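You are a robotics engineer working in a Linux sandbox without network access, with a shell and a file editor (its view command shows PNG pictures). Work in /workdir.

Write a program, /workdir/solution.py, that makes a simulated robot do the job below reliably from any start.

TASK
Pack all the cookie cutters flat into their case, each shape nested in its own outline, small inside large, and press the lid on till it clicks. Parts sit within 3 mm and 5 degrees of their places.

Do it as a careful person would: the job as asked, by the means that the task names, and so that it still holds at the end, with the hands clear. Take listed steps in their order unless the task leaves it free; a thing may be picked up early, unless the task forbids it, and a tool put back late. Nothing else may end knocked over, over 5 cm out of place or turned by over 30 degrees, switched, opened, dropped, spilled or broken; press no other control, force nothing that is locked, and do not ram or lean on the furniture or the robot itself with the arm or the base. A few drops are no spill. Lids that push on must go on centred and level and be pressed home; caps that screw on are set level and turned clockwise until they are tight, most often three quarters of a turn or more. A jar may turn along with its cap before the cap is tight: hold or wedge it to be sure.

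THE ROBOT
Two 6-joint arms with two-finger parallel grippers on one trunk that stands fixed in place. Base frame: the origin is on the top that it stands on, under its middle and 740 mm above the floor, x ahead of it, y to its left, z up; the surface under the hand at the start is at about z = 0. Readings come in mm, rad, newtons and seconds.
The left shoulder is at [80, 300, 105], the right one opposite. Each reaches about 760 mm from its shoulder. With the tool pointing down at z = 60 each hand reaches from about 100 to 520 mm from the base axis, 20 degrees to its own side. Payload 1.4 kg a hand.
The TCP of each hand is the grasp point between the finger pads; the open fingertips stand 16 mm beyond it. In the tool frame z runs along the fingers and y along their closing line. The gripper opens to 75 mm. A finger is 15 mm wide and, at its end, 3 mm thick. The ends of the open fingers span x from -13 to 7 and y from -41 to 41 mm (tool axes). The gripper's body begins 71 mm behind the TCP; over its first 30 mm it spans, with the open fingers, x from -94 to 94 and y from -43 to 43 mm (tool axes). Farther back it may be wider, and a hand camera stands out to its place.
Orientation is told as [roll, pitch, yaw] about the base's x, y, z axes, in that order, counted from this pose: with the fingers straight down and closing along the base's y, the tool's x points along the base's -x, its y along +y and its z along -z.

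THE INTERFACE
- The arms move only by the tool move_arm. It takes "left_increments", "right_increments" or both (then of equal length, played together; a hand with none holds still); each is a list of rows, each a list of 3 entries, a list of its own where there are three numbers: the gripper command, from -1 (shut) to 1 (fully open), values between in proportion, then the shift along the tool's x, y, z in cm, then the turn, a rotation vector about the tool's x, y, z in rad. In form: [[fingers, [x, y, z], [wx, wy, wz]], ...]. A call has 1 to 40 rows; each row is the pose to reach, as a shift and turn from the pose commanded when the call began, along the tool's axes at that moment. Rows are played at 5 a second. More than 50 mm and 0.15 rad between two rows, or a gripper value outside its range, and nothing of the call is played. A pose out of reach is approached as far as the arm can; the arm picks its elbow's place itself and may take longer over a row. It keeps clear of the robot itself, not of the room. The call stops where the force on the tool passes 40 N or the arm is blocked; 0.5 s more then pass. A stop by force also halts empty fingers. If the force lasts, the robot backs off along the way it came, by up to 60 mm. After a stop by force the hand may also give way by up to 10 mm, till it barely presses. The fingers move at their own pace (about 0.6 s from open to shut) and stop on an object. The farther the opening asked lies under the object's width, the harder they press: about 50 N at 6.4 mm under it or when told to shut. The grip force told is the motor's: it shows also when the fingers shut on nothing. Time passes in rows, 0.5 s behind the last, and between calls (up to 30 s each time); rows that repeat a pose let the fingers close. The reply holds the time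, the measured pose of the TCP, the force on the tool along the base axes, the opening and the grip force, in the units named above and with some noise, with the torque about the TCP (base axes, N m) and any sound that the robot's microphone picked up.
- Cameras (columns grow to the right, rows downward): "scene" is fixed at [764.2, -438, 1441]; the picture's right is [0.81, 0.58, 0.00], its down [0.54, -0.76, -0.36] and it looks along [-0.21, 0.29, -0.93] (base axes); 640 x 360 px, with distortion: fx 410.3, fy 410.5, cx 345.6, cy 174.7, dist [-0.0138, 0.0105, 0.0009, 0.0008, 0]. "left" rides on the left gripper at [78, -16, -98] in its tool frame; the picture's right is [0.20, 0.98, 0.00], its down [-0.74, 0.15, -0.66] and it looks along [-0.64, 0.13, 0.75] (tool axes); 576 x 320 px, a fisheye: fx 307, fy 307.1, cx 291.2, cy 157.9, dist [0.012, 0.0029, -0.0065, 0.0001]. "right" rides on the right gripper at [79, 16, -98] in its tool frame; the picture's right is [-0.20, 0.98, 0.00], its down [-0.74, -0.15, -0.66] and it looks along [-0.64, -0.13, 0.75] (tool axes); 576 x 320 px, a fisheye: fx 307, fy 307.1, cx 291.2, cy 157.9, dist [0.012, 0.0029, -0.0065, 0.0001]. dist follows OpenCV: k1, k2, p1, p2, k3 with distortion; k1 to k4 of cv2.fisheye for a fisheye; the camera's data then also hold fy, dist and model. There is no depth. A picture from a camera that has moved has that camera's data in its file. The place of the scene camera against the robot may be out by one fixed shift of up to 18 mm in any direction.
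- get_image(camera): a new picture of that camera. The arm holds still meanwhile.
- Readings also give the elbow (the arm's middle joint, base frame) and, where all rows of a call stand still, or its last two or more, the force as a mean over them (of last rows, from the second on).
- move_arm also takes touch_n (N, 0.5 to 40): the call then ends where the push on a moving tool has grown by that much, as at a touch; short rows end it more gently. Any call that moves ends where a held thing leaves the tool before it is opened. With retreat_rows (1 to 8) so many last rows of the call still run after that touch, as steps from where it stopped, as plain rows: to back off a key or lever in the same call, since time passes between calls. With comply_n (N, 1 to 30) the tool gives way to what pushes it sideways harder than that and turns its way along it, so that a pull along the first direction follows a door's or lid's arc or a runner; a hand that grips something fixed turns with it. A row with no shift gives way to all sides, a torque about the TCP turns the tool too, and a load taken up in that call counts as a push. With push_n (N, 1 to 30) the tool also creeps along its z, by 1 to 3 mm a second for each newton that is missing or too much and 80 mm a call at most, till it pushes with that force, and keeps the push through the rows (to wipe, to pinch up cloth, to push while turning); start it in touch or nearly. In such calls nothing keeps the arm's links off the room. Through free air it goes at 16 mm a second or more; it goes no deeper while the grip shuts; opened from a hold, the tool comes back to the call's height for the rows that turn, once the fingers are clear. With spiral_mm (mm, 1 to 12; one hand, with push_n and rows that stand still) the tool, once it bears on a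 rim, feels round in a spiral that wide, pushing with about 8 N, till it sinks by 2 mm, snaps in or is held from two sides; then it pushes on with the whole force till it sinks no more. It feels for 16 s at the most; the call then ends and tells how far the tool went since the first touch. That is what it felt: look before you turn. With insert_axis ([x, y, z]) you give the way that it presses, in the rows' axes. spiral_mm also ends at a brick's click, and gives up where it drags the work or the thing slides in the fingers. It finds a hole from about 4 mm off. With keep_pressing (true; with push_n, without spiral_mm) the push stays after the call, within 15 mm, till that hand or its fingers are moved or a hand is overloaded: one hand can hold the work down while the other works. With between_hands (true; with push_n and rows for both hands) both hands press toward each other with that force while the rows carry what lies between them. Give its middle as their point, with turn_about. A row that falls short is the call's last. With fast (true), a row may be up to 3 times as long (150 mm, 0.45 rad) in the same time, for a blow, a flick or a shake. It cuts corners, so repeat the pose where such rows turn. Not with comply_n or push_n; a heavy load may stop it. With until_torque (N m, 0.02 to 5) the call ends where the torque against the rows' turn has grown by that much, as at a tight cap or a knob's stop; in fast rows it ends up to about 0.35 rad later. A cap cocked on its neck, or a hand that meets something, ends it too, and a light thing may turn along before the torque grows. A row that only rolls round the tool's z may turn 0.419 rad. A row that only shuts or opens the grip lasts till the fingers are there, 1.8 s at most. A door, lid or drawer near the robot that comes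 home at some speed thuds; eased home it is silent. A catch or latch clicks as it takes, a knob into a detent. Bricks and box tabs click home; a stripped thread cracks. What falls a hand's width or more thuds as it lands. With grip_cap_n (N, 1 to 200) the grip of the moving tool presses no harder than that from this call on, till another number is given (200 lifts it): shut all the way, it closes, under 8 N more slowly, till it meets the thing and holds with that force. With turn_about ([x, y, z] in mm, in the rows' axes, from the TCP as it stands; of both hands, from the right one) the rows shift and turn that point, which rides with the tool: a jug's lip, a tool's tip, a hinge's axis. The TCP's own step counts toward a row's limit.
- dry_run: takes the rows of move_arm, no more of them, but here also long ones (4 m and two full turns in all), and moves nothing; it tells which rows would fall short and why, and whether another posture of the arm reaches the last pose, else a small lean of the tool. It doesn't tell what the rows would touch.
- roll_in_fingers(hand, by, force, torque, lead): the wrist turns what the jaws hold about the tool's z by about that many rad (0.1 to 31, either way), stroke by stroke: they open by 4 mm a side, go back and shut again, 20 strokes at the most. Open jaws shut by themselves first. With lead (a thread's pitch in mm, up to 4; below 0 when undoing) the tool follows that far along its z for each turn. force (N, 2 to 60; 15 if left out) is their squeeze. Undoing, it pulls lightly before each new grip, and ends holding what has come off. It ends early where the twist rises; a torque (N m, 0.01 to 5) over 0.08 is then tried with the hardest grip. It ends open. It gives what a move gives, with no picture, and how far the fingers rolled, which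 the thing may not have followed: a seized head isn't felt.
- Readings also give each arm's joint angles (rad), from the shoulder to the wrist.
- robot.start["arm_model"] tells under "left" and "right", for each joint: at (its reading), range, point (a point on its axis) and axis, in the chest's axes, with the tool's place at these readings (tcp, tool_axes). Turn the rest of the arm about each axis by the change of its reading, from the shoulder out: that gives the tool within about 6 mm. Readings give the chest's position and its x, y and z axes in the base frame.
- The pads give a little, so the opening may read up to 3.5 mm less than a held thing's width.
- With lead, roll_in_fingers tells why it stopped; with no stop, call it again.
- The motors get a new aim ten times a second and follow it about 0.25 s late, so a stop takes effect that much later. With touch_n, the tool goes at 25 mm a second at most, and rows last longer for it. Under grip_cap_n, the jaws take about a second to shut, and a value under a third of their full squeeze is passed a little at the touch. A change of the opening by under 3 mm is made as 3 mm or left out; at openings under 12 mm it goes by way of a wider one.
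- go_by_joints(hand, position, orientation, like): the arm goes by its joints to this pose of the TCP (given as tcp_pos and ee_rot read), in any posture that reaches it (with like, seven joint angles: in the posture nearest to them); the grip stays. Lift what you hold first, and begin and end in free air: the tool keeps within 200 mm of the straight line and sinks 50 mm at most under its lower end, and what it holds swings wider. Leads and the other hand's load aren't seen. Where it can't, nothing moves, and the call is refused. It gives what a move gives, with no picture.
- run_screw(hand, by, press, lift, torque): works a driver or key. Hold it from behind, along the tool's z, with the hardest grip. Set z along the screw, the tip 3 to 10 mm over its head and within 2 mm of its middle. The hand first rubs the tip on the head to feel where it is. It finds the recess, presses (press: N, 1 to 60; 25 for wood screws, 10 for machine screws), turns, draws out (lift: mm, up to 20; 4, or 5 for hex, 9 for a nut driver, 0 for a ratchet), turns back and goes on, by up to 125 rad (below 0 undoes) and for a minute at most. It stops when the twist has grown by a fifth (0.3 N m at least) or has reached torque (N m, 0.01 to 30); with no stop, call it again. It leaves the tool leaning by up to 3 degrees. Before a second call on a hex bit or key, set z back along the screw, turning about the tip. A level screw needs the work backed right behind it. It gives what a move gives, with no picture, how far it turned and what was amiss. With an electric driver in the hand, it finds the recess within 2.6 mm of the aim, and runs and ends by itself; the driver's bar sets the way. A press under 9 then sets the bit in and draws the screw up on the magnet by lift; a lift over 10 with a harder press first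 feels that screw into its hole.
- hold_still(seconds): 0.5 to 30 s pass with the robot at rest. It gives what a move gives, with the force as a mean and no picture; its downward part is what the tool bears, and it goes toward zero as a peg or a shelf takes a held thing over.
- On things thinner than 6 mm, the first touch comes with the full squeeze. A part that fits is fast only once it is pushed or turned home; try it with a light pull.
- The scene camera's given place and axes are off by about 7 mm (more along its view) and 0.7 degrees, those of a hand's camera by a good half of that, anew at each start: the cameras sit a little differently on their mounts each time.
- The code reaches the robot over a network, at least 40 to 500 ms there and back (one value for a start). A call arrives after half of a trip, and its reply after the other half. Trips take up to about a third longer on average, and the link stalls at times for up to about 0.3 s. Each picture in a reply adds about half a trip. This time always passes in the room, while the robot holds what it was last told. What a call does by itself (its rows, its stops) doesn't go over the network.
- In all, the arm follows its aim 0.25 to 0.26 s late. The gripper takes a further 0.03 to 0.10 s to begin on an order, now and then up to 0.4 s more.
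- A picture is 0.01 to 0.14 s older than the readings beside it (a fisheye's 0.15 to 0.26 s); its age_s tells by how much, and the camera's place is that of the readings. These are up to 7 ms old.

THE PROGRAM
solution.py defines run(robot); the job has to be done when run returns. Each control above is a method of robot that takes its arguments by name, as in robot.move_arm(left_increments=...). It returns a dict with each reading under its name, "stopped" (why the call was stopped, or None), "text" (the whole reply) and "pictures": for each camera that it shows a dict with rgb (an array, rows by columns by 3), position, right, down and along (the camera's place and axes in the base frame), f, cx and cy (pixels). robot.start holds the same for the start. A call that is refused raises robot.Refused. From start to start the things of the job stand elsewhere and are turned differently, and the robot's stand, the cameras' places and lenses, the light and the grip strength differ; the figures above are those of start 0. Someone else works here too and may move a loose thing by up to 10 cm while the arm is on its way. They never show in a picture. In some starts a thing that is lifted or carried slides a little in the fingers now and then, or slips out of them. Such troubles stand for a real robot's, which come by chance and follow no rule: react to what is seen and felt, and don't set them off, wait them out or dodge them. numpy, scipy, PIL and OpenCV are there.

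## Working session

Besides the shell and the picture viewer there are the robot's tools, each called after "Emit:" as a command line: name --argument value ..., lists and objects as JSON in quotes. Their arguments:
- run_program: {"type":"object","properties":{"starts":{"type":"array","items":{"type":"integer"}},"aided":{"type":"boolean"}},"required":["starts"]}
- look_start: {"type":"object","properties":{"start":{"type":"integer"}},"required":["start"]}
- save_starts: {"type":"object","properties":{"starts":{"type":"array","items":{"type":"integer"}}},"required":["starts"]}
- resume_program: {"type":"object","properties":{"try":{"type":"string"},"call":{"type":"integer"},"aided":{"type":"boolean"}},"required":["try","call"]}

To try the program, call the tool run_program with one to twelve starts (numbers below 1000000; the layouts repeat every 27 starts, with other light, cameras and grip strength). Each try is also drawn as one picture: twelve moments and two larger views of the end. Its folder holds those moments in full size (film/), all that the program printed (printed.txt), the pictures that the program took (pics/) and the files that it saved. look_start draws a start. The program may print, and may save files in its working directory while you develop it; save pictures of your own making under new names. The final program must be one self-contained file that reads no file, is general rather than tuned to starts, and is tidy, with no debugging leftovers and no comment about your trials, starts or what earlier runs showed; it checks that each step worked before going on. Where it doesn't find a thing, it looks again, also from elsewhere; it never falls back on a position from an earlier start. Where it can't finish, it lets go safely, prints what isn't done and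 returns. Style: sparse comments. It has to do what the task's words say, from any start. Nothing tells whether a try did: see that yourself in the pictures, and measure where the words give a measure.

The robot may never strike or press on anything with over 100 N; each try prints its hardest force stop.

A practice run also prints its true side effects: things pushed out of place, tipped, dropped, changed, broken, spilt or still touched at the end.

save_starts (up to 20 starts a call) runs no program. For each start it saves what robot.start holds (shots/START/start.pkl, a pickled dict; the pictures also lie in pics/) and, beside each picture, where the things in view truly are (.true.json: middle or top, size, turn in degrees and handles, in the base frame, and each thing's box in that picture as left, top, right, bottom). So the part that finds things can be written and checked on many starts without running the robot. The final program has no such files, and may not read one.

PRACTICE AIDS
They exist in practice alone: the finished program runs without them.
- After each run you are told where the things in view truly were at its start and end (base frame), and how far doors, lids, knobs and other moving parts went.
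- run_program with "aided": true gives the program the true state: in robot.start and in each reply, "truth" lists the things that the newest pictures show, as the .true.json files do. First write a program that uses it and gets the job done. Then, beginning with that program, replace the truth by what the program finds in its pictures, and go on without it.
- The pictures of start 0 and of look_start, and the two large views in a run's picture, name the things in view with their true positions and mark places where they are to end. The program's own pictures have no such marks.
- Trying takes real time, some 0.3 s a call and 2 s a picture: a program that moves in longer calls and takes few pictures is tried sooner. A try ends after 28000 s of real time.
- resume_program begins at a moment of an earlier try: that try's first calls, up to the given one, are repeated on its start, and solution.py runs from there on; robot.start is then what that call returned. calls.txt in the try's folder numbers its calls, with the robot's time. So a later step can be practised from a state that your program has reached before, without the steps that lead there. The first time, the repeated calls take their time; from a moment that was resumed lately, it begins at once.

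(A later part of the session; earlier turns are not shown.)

```bash
cd /workdir; cat src/70_hand.py src/75_pack.py; for f in dev/build.sh dev/harness.py dev/m1.py dev/replay.py dev/t_plan.py dev/t15.py dev/t16.py dev/lay.py dev/tv.py; do echo "#### $f"; cat $f; done
```

```text
# ---------------------------------------------------------------- seeing and handling

SQUEEZE = 18.
ROUGH = (8, 8, 6, 4, 3, 2, 2)
TRAVEL_OPENING = 75.


class Worker:
    """One arm at work, with what it knows of the table. The other arm stays folded."""

    def __init__(self, robot):
        self.robot, self.table = robot, Table()
        self.arm, self.idle = Arm(robot, 'left'), Arm(robot, 'right')
        self.held = self.grasp = self.plan = None
        self.tips_seen = False

    def survey(self, picture=None):
        picture = picture or self.robot.get_image(camera='scene')['pictures']['scene']
        balls = np.vstack([POLE] + [arm.balls(arm.q) for arm in (self.arm, self.idle)])
        self.table.update(TopView(View(picture), balls))
        log('survey', [f'{c.level}{(c.shape or "")[:2]}' for c in self.table.loose], self.table.shift())  #D

    def fold(self, arm, radius):
        arm.anchor()
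        x, y = arm.chain.base[:2] + radius * np.array([np.cos(arm.q[0]), np.sin(arm.q[0])])
        goal = hand_pose(x, y, 100, arm.q[0], 0)
        if not arm.follow([arm.angles(blend(arm.tool(), goal, s)) for s in np.linspace(0, 1, 6)[1:]]):
            print(f'The {arm.side} arm did not fold all the way.')

    def prepare(self):
        """Folds both arms out of the view, chooses the one nearer to the case and calibrates it there."""
        table = self.table
        self.survey(self.robot.start['pictures']['scene'])
        for radius in (210, 170):
            for arm in (self.arm, self.idle):
                self.fold(arm, radius)
            self.survey()
            if table.case is not None:
                break
        else:
            raise Trouble('the case was not found')
        self.arm, self.idle = sorted((self.arm, self.idle), key=lambda arm: norm(arm.chain.base - table.case[:3, 3]))
        self.plan = Planner(self.arm, self.idle, table)
        told = table.case[:2, 3]
        self.find_case(fresh=True)
        for roll in (1.3, -1.3):
            if self.go_to_first(self.plan.viewpoints(apply(table.case, (0, 0, CASE_FLOOR)), [roll], [85, 110])):
                self.see_case(self.look(), wide=True)
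        table.shifts.append(table.case[:2, 3] - told)
        for place in [cutter.place for cutter in table.loose] + [table.lid] * (table.lid is not None):
            place[:2, 3] += table.shift()
        self.survey()

    def move(self, path, **options):
        if not self.arm.sure:
            self.arm.anchor()
        if not self.arm.follow(path, **options):
            raise Trouble('the arm was stopped')

    def way_to(self, q, onward=()):
        """A clear way to the joint angles, tried out where it comes near the robot's own body."""
        arm, path = self.arm, self.plan.route(self.arm.q, q)
        if path is None:
            return None
        whole = path + list(onward)
        if min(self.plan.polar(arm.tool(q)[:2, 3])[1] for q in whole[len(whole) // 3:]) < 190:
            if not arm.sure:
                arm.anchor()
            if not arm.can_run(whole):
                log('dry run refused')  #D
                return None
        return path

    def go_to_first(self, poses):
        for T in poses[:8]:
            path = self.way_to(self.arm.angles(T))
            if path:
                self.move(path)
                return True
        return False

    def go_and_look(self, target, attempt, **options):
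        """Takes a picture of a point, from a different side at each attempt."""
        rolls = [(0, .8, -.8, 1.6, -1.6), (.8, 1.6), (-.8, -1.6), (0,)][attempt % 4]
        if self.held is None:
            self.arm.opening = TRAVEL_OPENING
        if not (self.go_to_first(self.plan.viewpoints(target, rolls, **options))
                or self.go_to_first(self.plan.viewpoints(target))):
            log('no viewpoint', target)  #D
        return self.look()

    def look(self):
        view = self.arm.look()
        if not self.tips_seen and self.held is None and self.arm.width > 45:
            self.tips_seen = self.arm.find_fingertips(view)
            log('tips', self.tips_seen, self.arm.state[9:12])  #D
        return view

    def contents(self, case):
        return [(cutter.body, case @ cutter.place) for nest in self.table.nests.values() for cutter in nest[-1:]]

    def see_case(self, view, others=(), wide=False, fresh=False):
        """The case in the camera's frame, or None."""
        body, start = case_body(), inv(self.arm.camera()) @ self.table.case

        def fit_from(T, reach):
            hiding = list(others) + self.contents(T)
            T = view.slide(body, T, reach, hiding) if reach else T
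            return view.fit(body, T, (15, 15, 15, .08, .08, .1), ROUGH, list(others) + self.contents(T))

        fit = fit_from(start, 0)
        if fresh or not fit.good(.62, 60):
            turns = np.arange(4) * PI / 2 if wide else [0]
            fits = [fit_from(start @ flat(0, 0, turn + more), 80 if wide else 40)
                    for turn in turns for more in ((0, .14, -.14) if wide else [0])]
            fit = max(fits + [fit], key=lambda f: f.share * (f.count > 50))
        log('case', fit.share, fit.count, twist(inv(start) @ fit.place) * [1, 1, 1, 1e3, 1e3, 1e3], quiet=True)  #D
        if not fit.good(.5, 50):
            return None
        self.table.case, self.table.trust['case'] = self.arm.learn('case', fit, fresh), .68
        return fit.place

    def find_case(self, fresh=False):
        for attempt in range(5):
            view = self.go_and_look(apply(self.table.case, (0, 0, CASE_FLOOR)), attempt, heights=(110, 150))
            if self.see_case(view, self.load_in_view(), True, fresh) is not None:
                return
            self.survey()
        raise Trouble('the case was not found')

    def load_in_view(self):
        return [] if self.held is None else [(self.held.body, inv(self.arm.mount()) @ self.grasp)]

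    def spot_cutter(self, view, level, near, radius, foot=0.):
        """The cutter of that size that shows around a point, or None. The table takes note of it."""
        table, camera = self.table, self.arm.camera()
        shapes = [shape for shape, nest in table.nests.items() if all(c.level != level for c in nest)]
        guesses = view.guess_cutters(camera, level, shapes, near, radius, foot, lambda xy: table.covers(xy, 6, foot == 0))
        fits = [(view.fit(cutter_body(shape, level), inv(camera) @ place, (8, 8, 5, .04, .04, .2)), shape)
                for shape, place in guesses[:6]]
        log('spot', level, near, [(s, round(f.share, 2), f.count) for f, s in fits])  #D
        fit, shape = max(fits, key=lambda f: f[0].share * (f[0].count > 30), default=(None, None))
        if fit is None or not fit.good(.72):
            return None
        cutter = Cutter(level, None, shape)
        self.note(cutter, fit, fresh=True)
        for old in [c for c in table.loose if c.level == level]:
            if old.shape == shape or norm((old.place - cutter.place)[:2, 3]) < 32:
                table.loose.remove(old)
                if not old.shape:
                    table.shifts.append(table.shift() + (cutter.place - old.place)[:2, 3])
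        table.loose.append(cutter)
        return cutter

    def note(self, cutter, fit, fresh=False):
        place = self.arm.camera() @ fit.place
        if abs(place[2, 3]) < 5 + 10 * fresh and tilt_of(place) < .08 and not self.table.covers(place[:2, 3]):
            self.arm.learn('thing', fit, fresh)
            place = self.arm.camera() @ fit.place
        cutter.place = levelled(place, place[2, 3]) if tilt_of(place) < .06 else place

    def see_again(self, cutter):
        view, back = self.look(), inv(self.arm.camera())
        others = self.contents(back @ self.table.case) + [(case_body(), back @ self.table.case)]
        for slide in (False, True):
            start = view.slide(cutter.body, back @ cutter.place, 30) if slide else back @ cutter.place
            fit = view.fit(cutter.body, start, (8, 8, 6, .04, .04, .1), ROUGH, others)
            log('again', fit.share, fit.count, twist(inv(back @ cutter.place) @ fit.place) * [1, 1, 1, 1e3, 1e3, 1e3], quiet=True)  #D
            if fit.good(.7):
                return self.note(cutter, fit)
        cutter.shape = None
        raise Trouble(f'the {cutter} is not where it was')

    def see_held(self, view):
        """Measures how the thing sits in the fingers; gives it in the camera's frame."""
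        body, start = self.held.body, inv(self.arm.mount()) @ self.grasp
        fit = view.fit(body, start, (4, 4, 4, .08, .08, .1), ROUGH)
        if not fit.good(.75):
            y = inv(self.grasp)[:3, 1]
            starts = [view.slide(body, start @ pose((0, 0, GRIP_HEIGHT), y * turn) @ pose((0, 0, -GRIP_HEIGHT)), 30)
                      for turn in (0, .2, -.2, .4, -.4)]
            fit = max([view.fit(body, T, (8, 8, 8, .2, .2, .2), ROUGH) for T in starts] + [fit], key=lambda f: f.share)
        log('held', fit.share, fit.count, twist(inv(start) @ fit.place) * [1, 1, 1, 1e3, 1e3, 1e3], quiet=True)  #D
        if not fit.good(.55):
            raise Trouble(f'the {self.held} does not show in the fingers')
        self.grasp = self.arm.mount() @ fit.place
        return fit.place

    def take(self, thing, grasp, width, outline):
        """Shuts the fingers on a thing that is to sit at grasp in the tool's frame."""
        self.arm.grip(0, grip_cap_n=SQUEEZE)
        log('take', str(thing), width, self.arm.width)  #D
        if not width - 7 < self.arm.width < width + 5:
            self.arm.grip(width + 14)
            raise Trouble(f'the fingers missed the {thing}')
        self.held, self.grasp = thing, grasp
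        self.plan.load = np.c_[apply(grasp, np.c_[outline, outline[:, 0] * 0]), outline[:, 0] * 0 + 5]

    def let_go(self, rise=34.):
        """Opens the fingers and rises; tells where the thing was left."""
        arm = self.arm
        place = arm.tool() @ self.grasp
        arm.grip(arm.width + 14)
        self.held, self.plan.load = None, self.plan.load[:0]
        self.move([self.plan.lifted(arm.q, rise * s) for s in (.3, .6, 1)], step=12)
        return place

    def pick(self, cutter, ways):
        arm, plan = self.arm, self.plan
        for _, grasp, width in ways:
            goal = arm.angles(cutter.place @ inv(grasp))
            path = self.way_to(plan.lifted(goal, 34), [goal])
            if path:
                break
        else:
            raise Trouble(f'there is no clear way to the {cutter}')
        log('pick', str(cutter), cutter.place[:3, 3], 'cost', _, 'q', goal * 1000)  #D
        arm.opening = min(width + 16, 75)
        self.move(path)
        self.see_again(cutter)
        goal = arm.angles(cutter.place @ inv(grasp))
        if arm.chain.margin(goal) < 0 or gap(arm.tool(), arm.tool(plan.lifted(goal, 34)))[0] > 30:
            raise Trouble(f'the {cutter} is not where it was')
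        self.move([plan.lifted(goal, rise) for rise in (28, 19, 10, 0)], step=12)
        self.see_again(cutter)
        tolerance = np.array([2, 2, 1.2, .05, .05, 1 if cutter.shape == 'round' else .06])
        log('at grasp', arm.miss(grasp, cutter.place) * [1, 1, 1, 1e3, 1e3, 1e3])  #D
        arm.trim(grasp, cutter.place, tolerance)
        if norm(arm.miss(grasp, cutter.place) / tolerance) > 3:
            raise Trouble(f'the fingers did not get down beside the {cutter}')
        self.take(cutter, grasp, width, outline_of(cutter.shape, cutter.level))
        self.table.loose.remove(cutter)

    def free_places(self, radius):
        """Spots of bare table in easy reach, with room for a thing of that radius."""
        table, base = self.table, self.arm.chain.base[:2]
        xy = base + np.vstack([circle(r, int(r / 6)) for r in range(240, 540, 35)])
        inner = morph(table.top.top, cv2.MORPH_ERODE, 2 * radius + 40)
        xy = xy[inner[cell(xy - table.shift())] & (norm(xy) > radius + 110) & (xy[:, 0] > base[0])]
        room = table.room(np.c_[xy, np.zeros(len(xy))], ['table']) - radius
        return xy[room > 18], room[room > 18]

    def set_aside(self):
        """Stands the held cutter on a free spot from where it can be taken to its pocket."""
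        arm, plan, cutter = self.arm, self.plan, self.held
        now, options = arm.tool() @ self.grasp, []
        xy, room = self.free_places(cutter.radius)
        costs = 40 / room + norm(xy - now[:2, 3]) / 200 + np.abs(norm(xy - arm.chain.base[:2]) - 380) / 100
        for k in np.argsort(costs)[:24]:
            for yaw in np.arange(12) * PI / 6:
                place = flat(*xy[k], yaw)
                options.append((costs[k] + plan.rate(place @ inv(self.grasp), arm.width + 14), place))
        options = [option for option in sorted(options, key=lambda o: o[0]) if option[0] < np.inf]
        load, plan.load = plan.load, plan.load[:0]
        direct = (place for _, place in options[:24] if any(way[0] < 50 for way in plan.picks(cutter, place)))
        best = list(itertools.islice(direct, 1))
        plan.load = load
        for place in best + [place for _, place in options[:12]]:
            path = self.way_to(plan.lifted(arm.angles(place @ inv(self.grasp)), 36))
            if path:
                break
        else:
            raise Trouble(f'there is no free spot for the {cutter}')
        log('aside', place[:2, 3], len(best))  #D
        self.move(path)
        self.see_held(self.look())
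        self.put_down(place)

    def put_down(self, place):
        cutter, goal = self.held, self.arm.angles(place @ inv(self.grasp))
        self.move([self.plan.lifted(goal, rise) for rise in (20, 10, 0)], step=10, free=False)
        self.table.loose.append(cutter)
        cutter.place = levelled(self.arm.tool() @ self.grasp)
        self.let_go()


class Packer(Worker):
    """Packs the cutters from the smallest on, each larger one lowered over those in its pocket."""

    def see_nest(self, view, case, cutters, others):
        """Measures packed cutters against the case."""
        for cutter in cutters:
            hiding = others + [(c.body, case @ c.place) for c in self.table.nests[cutter.shape] if c is not cutter]
            fit = view.fit(cutter.body, case @ cutter.place, (3, 3, .3, .008, .008, .08), others=hiding)
            log('  nest', cutter.level, fit.share, fit.count, twist(inv(self.table.seat(cutter.shape)) @ inv(case) @ fit.place) * [1, 1, 1, 1e3, 1e3, 1e3], quiet=True)  #D
            if not fit.good(.5, 20):
                return False
            cutter.place = levelled(inv(case) @ fit.place, CASE_FLOOR)
        return True

    def see_pocket(self, seat, over_nest):
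        """Where the held cutter has to go: on its seat, or else round the one that stands there."""
        view, cutter = self.look(), self.held
        held = self.see_held(view)
        others = [(cutter.body, held)]
        case = self.see_case(view, others)
        if case is None:
            raise Trouble('the case is not where it was')
        self.grasp = self.arm.mount() @ held
< truncated lines 300-328 >
...s_rim(self, seat, over_nest, rim):
        """Lowers the held cutter past a rim of that height."""
        arm, tolerance = self.arm, np.array([.5, .5, 1.2, .06, .06, .03])
        for _ in range(4):
            goal = raised(self.line_up(seat, over_nest, rim + 3.5), -7.5)
            arm.edge_toward(self.grasp, goal, tolerance, 8)
            if arm.miss(self.grasp, goal)[2] > 1.8:
                arm.trim(self.grasp, goal, tolerance, 2)
            miss = arm.miss(self.grasp, self.see_pocket(seat, over_nest))
            log('passed', rim, miss * [1, 1, 1, 1e3, 1e3, 1e3])  #D
            if miss[2] + 20 * norm(miss[3:5]) < rim - .5 and norm(miss[:2]) < 1.8:
                return
        raise Trouble(f'the {self.held} does not go in')

    def insert(self):
        """Sets the held cutter into its pocket. False if this grip does not allow it."""
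        arm, plan, table, cutter = self.arm, self.plan, self.table, self.held
        seats = [table.seat(cutter.shape, k) for k in range(SYMMETRY[cutter.shape])]
        inside = [seat for seat in seats if np.less(gap(table.case @ seat, arm.tool() @ self.grasp), (9, .2)).all()]
        if inside:
            seat = inside[0]
        else:
            costs = [plan.rate(table.case @ seat @ inv(self.grasp), arm.width + 14, [cutter.shape]) for seat in seats]
            if min(costs) == np.inf or tilt_of(self.grasp @ DOWN) > .5:
                return False
            seat = seats[np.argmin(costs)]
            if not self.go_to_first([raised(table.case @ seat, HEIGHT + 13) @ inv(self.grasp)]):
                return False
            if table.nests[cutter.shape]:
                self.pass_rim(seat, True, HEIGHT)
        self.pass_rim(seat, False, CASE_RIDGE - CASE_FLOOR)
        cutter.place = levelled(inv(table.case) @ arm.tool() @ self.grasp, CASE_FLOOR)
        table.nests[cutter.shape].append(cutter)
        self.let_go()
        self.check_nest(cutter)
        return True

    def off_seat(self, cutter):
        """The cutter's distance and turn from its seat, as a share of what is allowed."""
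        off = inv(self.table.seat(cutter.shape)) @ cutter.place
        turn = wrap(yaw_of(off), 2 * PI / SYMMETRY[cutter.shape]) * (cutter.shape != 'round')
        return max(norm(off[:3, 3]) / 3, abs(turn) / np.radians(5), tilt_of(off) / np.radians(5))

    def check_nest(self, cutter):
        """Looks at the cutter just packed; if it sits badly, it counts as loose again."""
        table, view = self.table, self.look()
        nest, case = table.nests[cutter.shape], self.see_case(view)
        if case is not None:
            fit = view.fit(cutter.body, case @ cutter.place, (4, 4, 3, .05, .05, .1),
                           others=[(c.body, case @ c.place) for c in nest[:-1]])
            cutter.place = inv(case) @ fit.place
            log('CHECK', str(cutter), fit.share, twist(inv(table.seat(cutter.shape)) @ cutter.place) * [1, 1, 1, 1e3, 1e3, 1e3], self.off_seat(cutter))  #D
            if fit.good(.6) and self.off_seat(cutter) < .7:
                cutter.place = levelled(cutter.place, CASE_FLOOR)
                self.see_nest(view, case, nest[:-1], [])
                log('  inner', [round(self.off_seat(c), 2) for c in nest])  #D
                return
        nest.pop()
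        cutter.place = table.case @ cutter.place
        table.loose.append(cutter)
        raise Trouble(f'the {cutter} is not on its seat')

    def find_cutter(self, spot):
        """Looks for the cutter that the table has at a spot."""
        near = spot.place[:2, 3]
        foot = CASE_FLOOR if self.table.covers(near) else 0.
        for attempt in range(3):
            view = self.go_and_look(np.r_[near, foot + HEIGHT / 2], attempt)
            cutter = self.spot_cutter(view, spot.level, near, 40 + 40 * attempt, foot)
            if cutter:
                return cutter
        self.table.loose.remove(spot)
        raise Trouble(f'the {spot} is not where it seemed to be')

    def pack_one(self, level):
        plan, table = self.plan, self.table
        if self.held is None:
            spots = [c for c in table.loose if c.level == level]
            if not spots:
                raise Trouble(f'a {SIZES[level]} cutter was not found')
            cutter = min(spots, key=lambda c: abs(plan.polar(c.place[:2, 3])[1] - 330) - 1000 * bool(c.shape))
            if not cutter.shape:
                cutter = self.find_cutter(cutter)
            ways = plan.picks(cutter, cutter.place)
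            if not ways:
                return self.draw_in(cutter)
            self.pick(cutter, ways)
        if self.insert():
            self.survey()
        else:
            self.set_aside()

    def recover(self):
        """Gets back to a known state after a trouble."""
        arm, table = self.arm, self.table
        if self.held is not None and arm.width < 8:
            self.held.place, self.held.shape = levelled(arm.tool() @ self.grasp), None
            table.loose.append(self.held)
            self.held, self.plan.load = None, self.plan.load[:0]
        if len(self.plan.climb(arm.q)) > 1:
            self.move(self.plan.climb(arm.q)[1:], step=15)
        self.survey()

    def pack_cutters(self):
        troubles = 0
        for level in (3, 2, 1, 0):
            wanted = 1 if level == 3 else len(POCKETS)
            while sum(c.level == level for nest in self.table.nests.values() for c in nest) < wanted:
                try:
                    self.pack_one(level)
                except Trouble as trouble:
                    print(f'Trying again: {trouble}.')
                    log('TROUBLE', trouble)  #D
                    troubles += 1
                    if troubles > 5:
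                        raise
                    self.recover()


#### dev/build.sh
#!/bin/bash
cd /workdir; cat src/[0-9]*.py > dev/sol.py; cp dev/sol.py solution.py
[ -n "$1" ] && cat "$@" >> solution.py
python3 -m py_compile solution.py
#### dev/harness.py

import pickle, time, traceback
LOG=[]; LIMIT=900
class Spy:
    def __init__(s,robot): s.r=robot; s.start=robot.start; s.Refused=robot.Refused
    def __getattr__(s,name):
        def f(**kw):
            t=time.time()
            if len(LOG)>LIMIT: raise RuntimeError('call limit')
            try: r=getattr(s.r,name)(**kw)
            except s.Refused as e: LOG.append(dict(call=name,kw=kw,refused=str(e))); raise
            k=dict(r)
            if 'pictures' in k: k['pictures']={c:dict(p,rgb=cv2.imencode('.png',np.asarray(p['rgb']))[1]) for c,p in k['pictures'].items()}
            LOG.append(dict(call=name,kw=kw,r=k,dt=time.time()-t))
            if name=='get_image': log('#%d'%len(LOG),kw['camera'])
            return r
        return f
def run(robot):
    t=time.time()
    try: dev_main(Spy(robot))
    except Exception: log(traceback.format_exc()); print(traceback.format_exc()[-600:])
    finally:
        print('calls',len(LOG),'real',round(time.time()-t))
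        if True:
            pickle.dump((robot.start,LOG),open('log.pkl','wb')); open('log.txt','w').write('\n'.join(LINES))
#### dev/m1.py
LIMIT=170
def dev_main(robot):
    P=Packer(robot); P.draw_in=lambda c: 1/0
    P.prepare(); P.pack_cutters()
#### dev/replay.py
"""python3 replay.py RUN [solution]: replays a run's replies through the present code"""
import sys,pickle,cv2,numpy as np,importlib.util
class Replay:
    replay=True
    class Refused(Exception): pass
    class End(BaseException): pass
    def __init__(s,run,until=None): s.start,s.L=pickle.load(open(f'/workdir/runs/{run}/log.pkl','rb')); s.k=0; s.until=until or len(s.L)
    def __getattr__(s,name):
        def f(**kw):
            if s.k>=s.until: raise s.End()
            e=s.L[s.k]; s.k+=1
            if e['call']!=name: print('DIVERGED at',s.k,e['call'],name); raise s.End()
            if 'refused' in e: raise s.Refused(e['refused'])
            return unpack(e['r'])
        return f
def unpack(r):
    r=dict(r)
    if 'pictures' in r: r['pictures']={c:dict(p,rgb=cv2.imdecode(p['rgb'],1)) for c,p in r['pictures'].items()}
    return r
def module(path):
    spec=importlib.util.spec_from_file_location('m',path); m=importlib.util.module_from_spec(spec); spec.loader.exec_module(m); return m
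def until(run,n,path=None):
    """state of the program just after call n"""
    m=module(path or f'/workdir/runs/{run}/solution.py'); R=Replay(run,n); keep=[]
    init=m.Worker.__init__
    def spy(self,robot): keep.append(self); init(self,robot)
    m.Worker.__init__=spy
    look=m.Arm.look; views=[]
    def l(self):
        v=look(self); v.cam=self.camera(); v.n=R.k; views.append(v); return v
    m.Arm.look=l
    try: m.dev_main(R)
    except R.End: pass
    except m.Trouble as e: print('trouble',e)
    return m,keep[0],views
#### dev/t_plan.py
from lay import *
import sys,time
def world(s):
    st=start(s); T=layout(s); side='left' if s==22 else 'right'
    arm=Arm(Dummy(st),side); idle=Arm(Dummy(st),'right' if s==22 else 'left'); idle.q=idle.angles(hand_pose(260,idle.chain.base[1],110,0,0)); tb=Table()
    tb.update(TopView(View(st['pictures']['scene']),np.vstack([POLE,arm.balls(arm.q),idle.balls(idle.motor)])))
    tb.case=true_pose(T['cookie cutter case']) if 'cookie cutter case' in T else flat(*tb.case[:2,3],-PI/4); tb.lid=true_pose(T['cutter case lid'])
    tb.loose=[Cutter(SIZES.index(n.split()[0]),true_pose(t),n.split()[1]) for n,t in T.items() if n.endswith('cutter')]
    return arm,tb,Planner(arm,idle,tb)
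if __name__=='__main__':
  for s in [int(a) for a in sys.argv[1:]] or range(27):
    arm,tb,P=world(s); o=[]; t0=time.time()
    home=arm.angles(P.viewpoints(np.r_[tb.case[:2,3],10])[0])
    for c in sorted(tb.loose,key=lambda c:-c.level):
        pk=P.picks(c,c.place); az,r=P.polar(c.place[:2,3]); vp=P.viewpoints(np.r_[c.place[:2,3],11])
        if not vp: o.append(f'NOVIEW {c} r{r:.0f}')
        if not pk: o.append(f'NONE {c} r{r:.0f}')
        elif pk[0][0]>50: o.append(f'stage {c} r{r:.0f}')
        if pk and P.route(home,arm.angles(c.place@inv(pk[0][1]))) is None: o.append(f'NOROUTE {c} r{r:.0f}')
        tb.loose.remove(c); tb.nests[c.shape].append(Cutter(c.level,tb.seat(c.shape),c.shape))
    print(s,f'{time.time()-t0:.0f}s','; '.join(o).replace(' cutter',''),flush=True)
#### dev/t15.py
from replay import *
from tv import canvas,dots,crop,grid
import sys
ims=[]
for run,ns in (('011_start24',(33,42,60)),('011_start12',(None,))):
  for n in ns:
    if n is None: n=[k+1 for k,e in enumerate(Replay(run).L) if e['call']=='get_image' and e['kw']['camera']=='right'][-1]
    m,P,V=until(run,n); v=V[-1]; im=canvas(v)
    ims.append(crop(im,(291,130),300))
    if P.held: 
        T=m.inv(P.arm.mount())@P.grasp; b=P.held.body
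        dots(im,v.samples(b,T)[1],(255,255,0)); dots(im,v.edges(b,T,2)[1],(255,0,255),3,10)
    ims.append(crop(im,(291,130),300))
grid([cv2.resize(i,None,fx=.7,fy=.7,interpolation=cv2.INTER_AREA) for i in ims],4)
#### dev/t16.py
from replay import *
import sys
np.set_printoptions(precision=1,suppress=True,linewidth=200)
run=sys.argv[1]
for e in Replay(run).L:
    if e['call']=='dry_run': print(e['r']['text'][:260])
m=module(f'/workdir/runs/{run}/solution.py'); rec=[]
sc=m.Worker.see_case
def spy(self,view,*a,**k):
    r=sc(self,view,*a,**k)
    if r is not None: rec.append((R.k,self.arm.motor.copy(),r,self.held is not None)); keep[:]=[self]
    return r
m.Worker.see_case=spy; keep=[]; R=Replay(run)
try: m.dev_main(R)
except BaseException as e: print(repr(e))
a=keep[0].arm; C=keep[0].table.case
W=np.array([1/.15,1/.15,1/.25,1/.002,1/.002,1/.001])
for (k0,q0,f0,h0),(k1,q1,f1,h1) in zip(rec,rec[1:]):
    if np.abs(q1-q0).max()>.06: print('--- q',q1*1000); continue
    # joint change that explains the change in the case's pose; J2, J3 as read
    cam=lambda q:a.tool(q)@a.mount(); Cw=cam(q0)@f0; P=m.inv(Cw)@a.tool(q0); P[:3,:3]=np.eye(3); P[2,3]=8
    res=lambda q:m.twist(m.inv(Cw@P)@cam(q)@f1@P)*W
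    J=np.array([res(q1+1e-5*e)-res(q1) for e in np.eye(6)]).T/1e-5
    d=-np.linalg.solve(J.T@J+np.diag(1/np.array([.006,.0003,.0003,.002,.006,.006])**2),J.T@res(q1))
    print(k1,'motor',((q1-q0)*1000)[[0,3,4,5]],'extra',(d*1000)[[0,3,4,5]],'left',round(m.norm(res(q1+d)),1))
#### dev/lay.py
from tv import *
import json,glob
def layout(s):
    T={}
    for f in glob.glob(f'/workdir/shots/{s}/pics/*.true.json'):
        for t in json.load(open(f))['things']: T[t['name']]=t
    return T
def start(s): return pickle.load(open(f'/workdir/shots/{s}/start.pkl','rb'))
if __name__=='__main__':
  st=start(0); c=Chain(st,'right'); print(c.low,c.high); c=Chain(st,'left'); print(c.low,c.high)
  for s in range(27):
    T=layout(s); o=[]
    sg=-1 if s==22 else 1
    for n,t in T.items():
        p=np.array(t['centre'][:2]); r=norm(p-[60,-300*sg]); l=norm(p-[60,300*sg])
        if 'lid' in n or 'case' in n: o.insert(0,f"{n[-4:]} {p} {t['yaw']:.0f} r{r:.0f}")
        elif n.endswith('cutter') and (r>650 or r<170): o.append(f"{n[:-7]} {p} r{r:.0f} l{l:.0f}")
    print(s,len([n for n in T if n.endswith('cutter')]),[n for n in T if 'cutter' not in n],'; '.join(o))
#### dev/tv.py
from sol import *
import pickle
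np.set_printoptions(precision=2,suppress=True,linewidth=200)
def pics(run):
    st,log=pickle.load(open(f'/workdir/runs/{run}/log.pkl','rb'))
    return st,[e for e in log if 'pic' in e]
def finger_mask(P):
    im=np.array([p['pic']['rgb'] for p in P]).astype(float); m=(np.percentile(im.max(3),85,axis=0)<85)&(np.median(im.max(3)-im.min(3),axis=0)<16)
    return cv2.dilate(m.astype(np.uint8),np.ones((9,9),np.uint8)).astype(np.float32)
def canvas(v,sc=3): return cv2.resize(v.rgb[...,::-1].clip(0,255).astype(np.uint8),None,fx=sc,fy=sc,interpolation=cv2.INTER_CUBIC)
def dots(im,uv,col,sc=3,r=14):
    for p in uv: cv2.circle(im,tuple(int(x) for x in((p+.5)*sc*16-8)),r,col,-1,cv2.LINE_AA,4)
    return im
def draw(v,body,T,others=(),sc=3,im=None,reach=2):
    if im is None: im=canvas(v,sc)
    dots(im,v.samples(body,T,others)[1],(255,255,0),sc); 
    if reach: dots(im,v.edges(body,T,reach,others)[1],(255,0,255),sc,10)
    return im
def crop(im,c,h,sc=3):
    u=(np.array(c)*sc).astype(int); im=cv2.copyMakeBorder(im,2000,2000,2000,2000,0); return im[u[1]+2000-h:u[1]+2000+h,u[0]+2000-h:u[0]+2000+h].copy()
def grid(ims,n,out='/tmp/a.png'):
    ims=list(ims)
    while len(ims)%n: ims.append(ims[0]*0)
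    cv2.imwrite(out,np.vstack([np.hstack(ims[i:i+n]) for i in range(0,len(ims),n)]))
def true_pose(t): return flat(*t['centre'][:2],np.radians(t['yaw']))
def load(run):
    st,L=pickle.load(open(f'/workdir/runs/{run}/log.pkl','rb')); return st,L
def shots(L,tag=None):
    last=None; out=[]
    for e in L:
        if e['call']=='get_image':
            if tag is None or e['tag'].startswith(tag): out.append(dict(pic=e['r']['pictures'][e['kw']['camera']],cam=e['kw']['camera'],last=last,tag=e['tag'],truth=e['r'].get('truth')))
        elif 'right_tcp_pos' in e['r']: last=e['r']
    return out
class Dummy:
    def __init__(s,st): s.start=st
```

```bash
cd /workdir; sed -n 14,58p src/75_pack.py; ls runs; cat runs/011_start24/log.txt | head -150
```

```text
    def see_pocket(self, seat, over_nest):
        """Where the held cutter has to go: on its seat, or else round the one that stands there."""
        view, cutter = self.look(), self.held
        held = self.see_held(view)
        others = [(cutter.body, held)]
        case = self.see_case(view, others)
        if case is None:
            raise Trouble('the case is not where it was')
        self.grasp = self.arm.mount() @ held
        if over_nest:
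            inner = self.table.nests[cutter.shape][-1]
            if not self.see_nest(view, case, [inner], others):
                raise Trouble(f'the {inner} does not show in its pocket')
            turn = wrap(yaw_of(inner.place) - yaw_of(seat), 2 * PI / SYMMETRY[cutter.shape])
            seat = flat(*inner.place[:2, 3], yaw_of(seat) + turn, CASE_FLOOR)
        goal = self.arm.camera() @ case @ seat
        if cutter.shape == 'round':
            goal = goal @ flat(0, 0, yaw_of(inv(goal) @ self.arm.tool() @ self.grasp))
        return goal

    def line_up(self, seat, over_nest, height):
        """Holds the cutter that high right over its goal."""
        arm, tolerance = self.arm, np.array([.55, .55, 1.6, .035, .035, .022])
        for attempt in range(8):
            goal = raised(self.see_pocket(seat, over_nest), height)
            miss = arm.miss(self.grasp, goal)
            log('line up', height, miss * [1, 1, 1, 1e3, 1e3, 1e3], norm(miss / tolerance))  #D
            if norm(miss / tolerance) < 1.2 + .15 * attempt:
                return goal
            if norm(miss[:2]) > 5 or norm(miss[3:]) > .08:
                level = raised(goal, max(miss[2], 0))
                if self.plan.rate(level @ inv(self.grasp), arm.width, [self.held.shape], 0) == np.inf:
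                    raise Trouble(f'the {self.held} sits too badly in the fingers')
                self.move([arm.angles(level @ inv(self.grasp))], step=8)
            arm.trim(self.grasp, goal, tolerance, 4 + int(miss[2] / 6))
        raise Trouble(f'the {self.held} could not be lined up')

    def pass_rim(self, seat, over_nest, rim):
        """Lowers the held cutter past a rim of that height."""
        arm, tolerance = self.arm, np.array([.5, .5, 1.2, .06, .06, .03])
        for _ in range(4):
            goal = raised(self.line_up(seat, over_nest, rim + 3.5), -7.5)
            arm.edge_toward(self.grasp, goal, tolerance, 8)
            if arm.miss(self.grasp, goal)[2] > 1.8:
003_start7
004_start0
005_start0
006_start1
006_start24
007_start0
007_start2
008_start0
009_start0
010_start24
011_start12
011_start24
survey ['0', '0', '0', '0', '1', '1', '1', '1', '2', '2', '2', '2', '3'] [0. 0.]
follow [-0.  -3.3 -9.   4.5  5.4 -6.6] [ 0 -1  1 -1 -1  1]
follow [  2.  -10.4   1.   -4.3  -1.4  -8.5] [-1 -1  1 -1 -1  1]
#5 scene
survey ['0', '0', '0', '0', '1', '1', '1', '1', '2', '2', '2', '2', '3'] [0. 0.]
follow [ 1.4 -8.5  1.1 -2.1 -5.  -0.1] [ 1 -1  1  1  0 -1]
#7 right
tips True [ 2.1 -0.4 -2.3]
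case 0.86 408 [  15.5   28.4   -0.4   36.6   11.7 1538.9]
follow [-3.2  6.4 -1.8  0.2 -1.4  4.9] [ 1  1  1 -1  1 -1]
#9 right
case 0.86 390 [ 3.7  0.9 -0.  -5.3 -6.1 -2.7]
follow [-0.5 -8.1 -4.   1.4  3.5 -0.4] [-1 -1  1  1  0  1]
#12 right
case 0.83 399 [ 1.  -2.1  0.2 -8.6 -0.9  9.1]
#13 scene
survey ['0', '0', '0', '0', '1', '1', '1', '1', '2', '2', '2', '2', '3'] [-3.7 33.3]
follow [ -5.9 -10.2   2.9  -7.9   3.1   6.1] [-1  1 -1  1 -1 -1]
#15 right
spot 3 [ 449.3 -557.7] [('round', 0.97, 93), ('square', 0.36, 37), ('square', 0.2, 21), ('square', 0.22, 23), ('square', 0.31, 32), ('square', 0.3, 31)]
pick tiny round cutter [ 452.5 -565.6    0.3] cost 0.90 q [ -508.3   804.6  1096.8  1270.9    10.1 -1820.7]
follow [ -1.1 -21.8  -5.3   1.5  -0.8   5. ] [ 1 -1  1 -1  1 -1]
#17 right
again 0.09 9 [  0.3  -2.1  -0.1 -10.8 -14.3  -9.5]
again 0.05 5 [ -1.5  -6.1  -1.8 -66.3  -8.4  25. ]
TROUBLE the tiny white cutter is not where it was
#18 scene
survey ['0', '0', '0', '0', '1', '1', '1', '1', '2', '2', '2', '2', '3', '2'] [-2.1 29.4]
follow [ 0.4  8.2  2.1 -2.2 -2.6 -5.4] [-1 -1  1 -1 -1  1]
#20 right
spot 3 [ 452.5 -565.6] [('heart', 0.43, 33), ('heart', 0.4, 31), ('heart', 0.55, 42), ('heart', 0.47, 36), ('heart', 0.31, 24), ('heart', 0.48, 32)]
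follow [  4.3 -10.2   7.9  -5.1   4.3   5.2] [-1  1 -1  1 -1 -1]
#22 right
spot 3 [ 452.5 -565.6] [('round', 0.97, 90), ('heart', 0.49, 38), ('heart', 0.4, 31), ('heart', 0.47, 36), ('heart', 0.38, 29)]
pick tiny round cutter [ 506.3 -589.2    0.3] cost 2.97 q [-575.2 1035.3  667.1 1172.3   -0.5  -24.9]
follow [  0.4 -29.9  20.5  -7.7  -1.3  -4.5] [ 1 -1  1 -1  1  1]
#24 right
again 0.99 95 [-1.   1.  -0.2  2.   8.2  9.8]
follow [-0.3 -7.9 -5.1 11.5  1.1 -2.4] [ 0 -1  1 -1  0 -1]
#26 right
again 0.97 87 [ 0.2  0.7  0.4 -0.3  1.7 20. ]
at grasp [ -1.4  -0.5   4.7  -2.   -0.3 -18.4]
nudge [  0.    0.   16.9 -16.3 -12.8   0. ] [ -0.7  -1.   27.1 -26.4 -13.7   1.7]
nudge [ 0.   0.  -5.4  5.9  0.   0. ] [  0.8  -0.4 -10.9  12.2  -0.1   0.3]
nudge [ 0.   0.   4.9 -6.7  0.  -5. ] [-0.6  0.4 13.5 -9.  -1.5 -0.3]
nudge [ 0.   0.  -7.6  0.   0.  -9.7] [ -0.2  -2.7   4.   -3.4   0.1 -10.2]
take tiny round cutter 39.22 38.00
follow [-3.4 34.6 -5.2  0.3 -6.  -6.3] [ 1  1  1 -1  1  1]
#33 right
held 0.79 49 [  1.   -1.1   2.6 -16.1   5.5 -31.2]
case 0.76 321 [-2.9 -3.6  0.  -2.3 -1.6  5.4]
line up 8.50 [ -1.1  -6.3  21.3 -44.2  22.3  -0. ] 17.68
follow [ 1.3  7.6 -5.7  3.3 -1.4  7. ] [ 1 -1  1 -1  0  1]
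nudge [ 0.  23.5  0.  -3.2  4.4  0. ] [-0.3 33.3  4.3 -3.3  4.   0.4]
nudge [  0.   21.2   0.  -12.6   0.    9.7] [ -0.7  26.8  -1.2 -12.5  -0.3   6.1]
nudge [ 0.  11.7  0.  -5.5  0.   0. ] [ 0.4 17.1 -0.8 -0.7 -0.1 -0.4]
nudge [ 0.   0.   0.  -5.6  0.   0. ] [-0.1  0.2 -0.  -4.4  0.1  0.2]
nudge [  0.    0.    0.   -2.2   0.  -11.2] [ 0.6  0.2 -0.1 -0.1  0.4 -8.9]
nudge [ 0.   0.   0.  -1.6  0.   0. ] [-0.2 -0.1  0.1  0.1  0.1 -0.1]
nudge [ 0.   0.   0.  -1.9  0.   0. ] [-0.4 -0.2  0.1 -2.7 -0.6  0.1]
#42 right
held 0.66 42 [ 0.6 -0.3 -0.4 -0.4 -6.3 -4. ]
case 0.73 286 [ -0.1  -0.6  -0.3  -0.5   0.4 -10.5]
line up 8.50 [  0.2  -0.2  -0.6 -56.6  18.5  -0. ] 1.83
nudge [ 0.   0.   0.   0.   0.  10.6] [-0.4  0.3 -0.1  0.8  0.2  9.9]
#44 right
held 0.61 39 [ 0.2 -0.1 -0.2 -0.4 -1.3  5. ]
case 0.73 288 [-0.1  0.4 -0.1  1.5 -2.   1.9]
line up 8.50 [  0.7   0.1  -0.8 -54.2  15.5   0. ] 2.07
nudge [  0.    0.    0.    0.   -9.4 -11.1] [ -0.3  -0.1   0.1  -1.1  -9.5 -11.6]
#46 right
held 0.59 38 [-0.6  0.3  0.4  0.6  4.1  0.1]
case 0.72 286 [-1.1  0.6 -0.1  4.   5.9 -5.7]
line up 8.50 [ -2.    0.7  -0.5 -52.7  30.7  -0. ] 4.18
nudge [ 0.   0.   0.   0.  17.  11.7] [ 0.2 -0.6  0.   0.5 17.8 10.3]
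#48 right
held 0.67 43 [ 0.4 -0.3 -0.3 -0.9 -2.5 -9.3]
case 0.73 288 [ 0.3 -0.1  0.  -0.7 -2.2  2. ]
line up 8.50 [  2.1  -0.6  -0.6 -58.6   9.4  -0. ] 4.30
nudge [  0.    0.    0.    0.  -17.4 -10. ] [  0.6   0.5   0.1   0.6 -20.6  -7.1]
nudge [0.  0.  0.  0.  9.5 0. ] [ 2.1  0.  -0.5 -0.2  9.9  0.6]
nudge [ 0.   0.   0.   0.   1.7 -5.1] [-1.   0.2 -0.1  0.2 -0.3 -2.2]
nudge [ 0.  0.  0.  0.  2. -3.] [-0.2 -0.2 -0.1 -0.5  0.2 -5.4]
#53 right
held 0.60 38 [-0.   0.1  0.  -0.6 -0.2 -4.2]
case 0.73 286 [ 0.2 -0.8 -0.1 -1.4  0.2 -3.7]
line up 8.50 [ -0.4  -0.2  -0.7 -58.2  21.7  -0. ] 2.02
nudge [ 0.   0.   0.   0.   0.  14.7] [-1.1 -0.1  0.1  0.3 -0.3 14.4]
#55 right
held 0.63 40 [-0.   0.   0.   0.8 -0.2 -5.2]
case 0.73 287 [ 0.2 -0.1  0.   0.  -1.3  3.2]
line up 8.50 [ -0.2   0.4  -0.7 -54.1  18.9  -0. ] 1.85
nudge [ 0.  22.6  0.  -5.6  0.  11.9] [-0.4 22.6  0.2 -7.8  0.2 10. ]
#57 right
held 0.66 41 [-0.5  0.4  0.3  2.7  3.   2. ]
case 0.73 283 [ 0.6  0.4  0.2  1.7 -1.4  3. ]
passed 5.00 [  0.1   1.    1.6 -65.   23.9  -2. ]
follow [  0.    3.1 -10.8   8.1   0.    0. ] [ 0 -1 -1  1  0  0]
#60 right
case 0.75 341 [-0.2 -0.4  0.  -1.8 -0.7  2.5]
CHECK tiny round cutter 0.69 [  -0.9   -2.1   -0.8   -2.8   13.5 2828.6] 0.79
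TROUBLE the tiny round cutter is not on its seat
follow [ 0.   1.9 -5.   5.4  0.   0.2] [ 0 -1 -1  1  0  0]
#62 scene
survey ['0', '0', '0', '0', '1', '1', '1', '1', '2', '2', '2', '2', '2', '3ro'] [-2.1 29.4]
pick tiny round cutter [ 341.2 -295.4    7.2] cost 1.10 q [ 101.6  223.8 1954.   994.7    9.8 -606.6]
follow [-1.6  8.7 -4.4 -2.9 -3.5  2.7] [ 1  1 -1 -1 -1 -1]
#64 right
again 0.80 79 [ -1.1   1.3  -0.7 -10.5  -0.2  63.7]
follow [-1.1  6.1 -0.4  0.9 -0.8 -2.5] [ 1  1  1 -1  1 -1]
#66 right
again 0.79 77 [-0.4 -0.6  0.2 -1.9  4.5 66.4]
at grasp [  0.3  -0.2  -1.7  -5.7   3.6 -65. ]
nudge [ 0.  -6.   0.   0.   0.  21.6] [-0.2 -8.4  0.3 -0.2 -1.7 20.2]
take tiny round cutter 39.22 38.00
#69 right
held 0.64 50 [ 0.2  0.5 -0.9  7.4  4.8 28. ]
case 0.89 237 [  0.4  -0.1  -0.5 -10.  -10.9   5.9]
line up 8.50 [-0.   3.7 -9.8  1.8 -8.2 -0. ] 9.16
nudge [  0.  -17.6   0.   19.8  10.4   4.9] [ -0.3 -18.2   0.6  26.3  12.5   5.9]
nudge [  0.  -14.7   0.    0.   -9.4 -14.2] [  1.7 -19.1   0.1  -0.1  -8.3 -12.9]
nudge [ 0.   0.   0.   0.   0.  11.7] [-0.  -0.   0.1  0.2 -0.2 13.4]
#73 right
held 0.66 50 [ 0.  -0.7  0.5 -8.6 -0.5  2.4]
case 0.91 252 [-1.2  0.  -0.3 -4.1  1.7  1.8]
line up 8.50 [ -1.3  -0.8   1.2   0.6 -15.   -0. ] 2.87
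nudge [  0.    0.    0.   -5.9  10.2 -12.2] [  0.2  -0.1   0.   -2.   11.8 -13.3]
nudge [ 0.   0.   0.  -4.3  0.  13. ] [-1.7 -0.2  0.4 -3.4 -0.2 10.8]
nudge [ 0.   0.   0.  -1.5  0.   3.2] [ 0.2  0.7 -1.5 -1.5 -0.1  3.1]
nudge [0.  4.8 0.  0.  0.  0. ] [-0.2  0.4  0.2  0.3  0.4  0.3]
#78 right
held 0.68 52 [ 0.  -0.1  0.1 -0.9 -0.4  8.1]
case 0.91 245 [ 0.8 -0.4 -0.  -5.  -6.8  2.1]
line up 8.50 [  1.7   0.    1.4   1.4 -29.8   0. ] 3.28
nudge [  0.    5.4   0.    0.  -13.5   6.1] [ -0.2   6.7  -0.3  -0.  -14.4   7. ]
#80 right
held 0.69 53 [ 0.2 -0.   0.  -0.3 -7.3 -0.7]
case 0.90 248 [-0.6  0.5  0.1  0.3  0.4  1.6]
line up 8.50 [ -1.1   0.6  -0.6   1.2 -21.3   0. ] 2.48
nudge [ 0.   0.   0.   0.  13.3  0. ] [ 1.6 -0.3 -0.  -0.  16.2  0.6]
nudge [ 0.   0.   0.   0.  -9.3  0. ] [-1.1  0.  -0.3 -0.1 -8.9 -0.7]
#83 right
held 0.65 50 [-0.2  0.1 -0.1  1.1  7.9 -8.6]
case 0.90 246 [-0.5  0.2  0.2 -0.2  0.4  0.8]
line up 8.50 [ -0.1   0.1  -0.5  -0.3 -20.3   0. ] 0.72
nudge [  0.   22.8   0.   -6.9   0.  -10.1] [ -0.5  26.2   0.1  -9.2   0.4 -12.1]
#85 right
held 0.74 58 [-0.1  0.3 -0.4  0.2  2.5 17. ]
case 0.89 241 [ 0.5  0.3  0.3 -0.4 -0.9 -4.7]
passed 5.00 [  0.6   0.6   0.7 -16.5 -14.2 -17. ]
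```

View /workdir/start0/pics/000_scene.png

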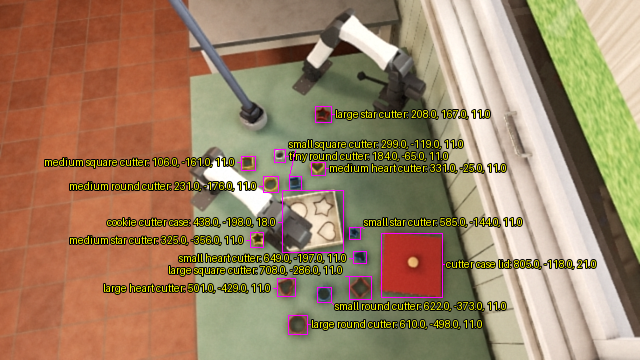

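```bash
cd /workdir/dev; python3 t15.py; sed -n 150,260p ../runs/011_start24/log.txt | grep -v '^nudge\|^follow' | head -60
```

```text
Trying again: the tiny white cutter is not where it was.
Trying again: the tiny white cutter is not where it was.
Trying again: the tiny white cutter is not where it was.
Trying again: the tiny round cutter is not on its seat.
Trying again: the tiny round cutter does not show in the fingers.
Trying again: the tiny round cutter does not show in the fingers.
Trying again: the tiny round cutter does not show in the fingers.
Trying again: the tiny round cutter does not show in the fingers.
Trying again: the tiny round cutter does not show in the fingers.
Trying again: the tiny round cutter does not show in the fingers.
trouble the tiny round cutter does not show in the fingers
passed 5.00 [  0.6   0.6   0.7 -16.5 -14.2 -17. ]
#88 right
case 0.89 272 [-0.6 -0.9 -0.2 -1.   3.  -4.1]
CHECK tiny round cutter 0.79 [  -0.8   -0.7   -0.9   11.7   -6.6 2907.3] 0.47
  inner [np.float64(0.35)]
#89 scene
survey ['0', '0', '0', '0', '1', '1', '1', '1', '2', '2', '2', '2', '2'] [-2.1 29.4]
#91 right
spot 2 [ 234.9 -111.6] [('star', 0.97, 94), ('star', 0.97, 94), ('star', 0.97, 94)]
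pick small star cutter [ 244.9 -121.2   -0.5] cost 0.91 q [ 738.8  184.6 2039.   956.     9.2  133.7]
#93 right
again 0.97 96 [-2.5  2.1  0.5 10.8 17.6  5.7]
#95 right
again 0.94 91 [ 0.7 -1.7  0.7  2.  14.  -2.9]
at grasp [-1.   2.  -0.7 -1.3 -2.6  3.6]
take small star cutter 34.02 33.80
#99 right
held 0.94 73 [ -1.7  -1.7   0.1   2.2  11.  -91.7]
case 0.86 248 [-2.3  2.7 -0.8 12.   8.5 -1.6]
line up 8.50 [ -4.4  -5.3  25.7 -17.   13.2 -90.9] 20.82
#107 right
held 0.94 73 [-0.2 -0.1  0.3 -0.3  0.7  0.1]
case 0.76 208 [ 0.5 -0.9  0.2  4.  -0.8 -5.9]
line up 8.50 [  0.5   1.3   0.7 -64.8 -56.9   7.6] 3.55
#111 right
held 0.96 75 [ 0.  -0.  -0.  -0.5  0.5 -1.3]
case 0.76 212 [-1.6  0.2 -0.3  5.3  5.7 -4.7]
line up 8.50 [-0.4 -1.8  0.6 -6.8  0.8  5.7] 3.48
#113 right
held 0.97 76 [ 0.   0.  -0.1 -0.4 -0.1 -0.4]
case 0.76 208 [ 0.2 -0.6  0.3 -0.3  1.3  2.4]
line up 8.50 [ 1.   0.9 -0.1  3.  -8.2 -7.4] 2.47
#115 right
held 0.97 76 [-0.   0.   0.   0.9  1.   0.4]
case 0.77 215 [-0.8  0.5 -0.4  5.2  2.6 -3.5]
line up 8.50 [-0.9 -0.9  0.6 -3.6  2.9  1.6] 2.45
#117 right
held 0.97 76 [ 0.  -0.   0.  -1.1 -0.5 -0.7]
case 0.77 211 [ 0.3 -0.6  0.4 -2.1  0.4  4.1]
line up 8.50 [  1.2   1.3  -0.1   4.5  -9.9 -12.6] 3.24
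#119 right
held 0.97 76 [-0.   0.  -0.   0.7  0.   0.9]
case 0.76 213 [-0.7  0.6 -0.6  5.7  2.  -3.9]
line up 8.50 [-0.7 -0.9  0.5 -3.5  2.2  4.8] 2.19
#121 right
held 0.97 76 [-0.  -0.   0.  -0.1 -0.1 -1.2]
case 0.77 210 [ 0.4 -0.5  0.4 -2.1  0.6  4.1]
line up 8.50 [ 0.9  0.8  0.   3.2 -7.6 -7.6] 2.25
#123 right
held 0.90 70 [-0.1 -0.1  0.2 -0.1  1.8  2.2]
case 0.76 208 [ 0.4  1.  -0.3  5.6 -0.2  2.3]
passed 5.00 [ -1.3  -0.1   2.6 -19.7 -10.5 -15.2]
#126 right
case 0.80 242 [-0.9  0.5 -0.2  0.5  5.3  2.2]
CHECK small star cutter 0.96 [   0.6   -0.3   -1.3   -4.3    4.9 1246.7] 0.49
  inner [np.float64(0.21)]
#127 scene
survey ['0', '0', '0', '0', '1', '1', '1', '1', '2', '2', '2', '2'] [-0.5 25.4]
#129 right
spot 2 [ 434.5 -481.6] [('square', 0.88, 122), ('square', 0.88, 122), ('square', 0.88, 122), ('heart', 0.51, 54), ('heart', 0.65, 64)]
```

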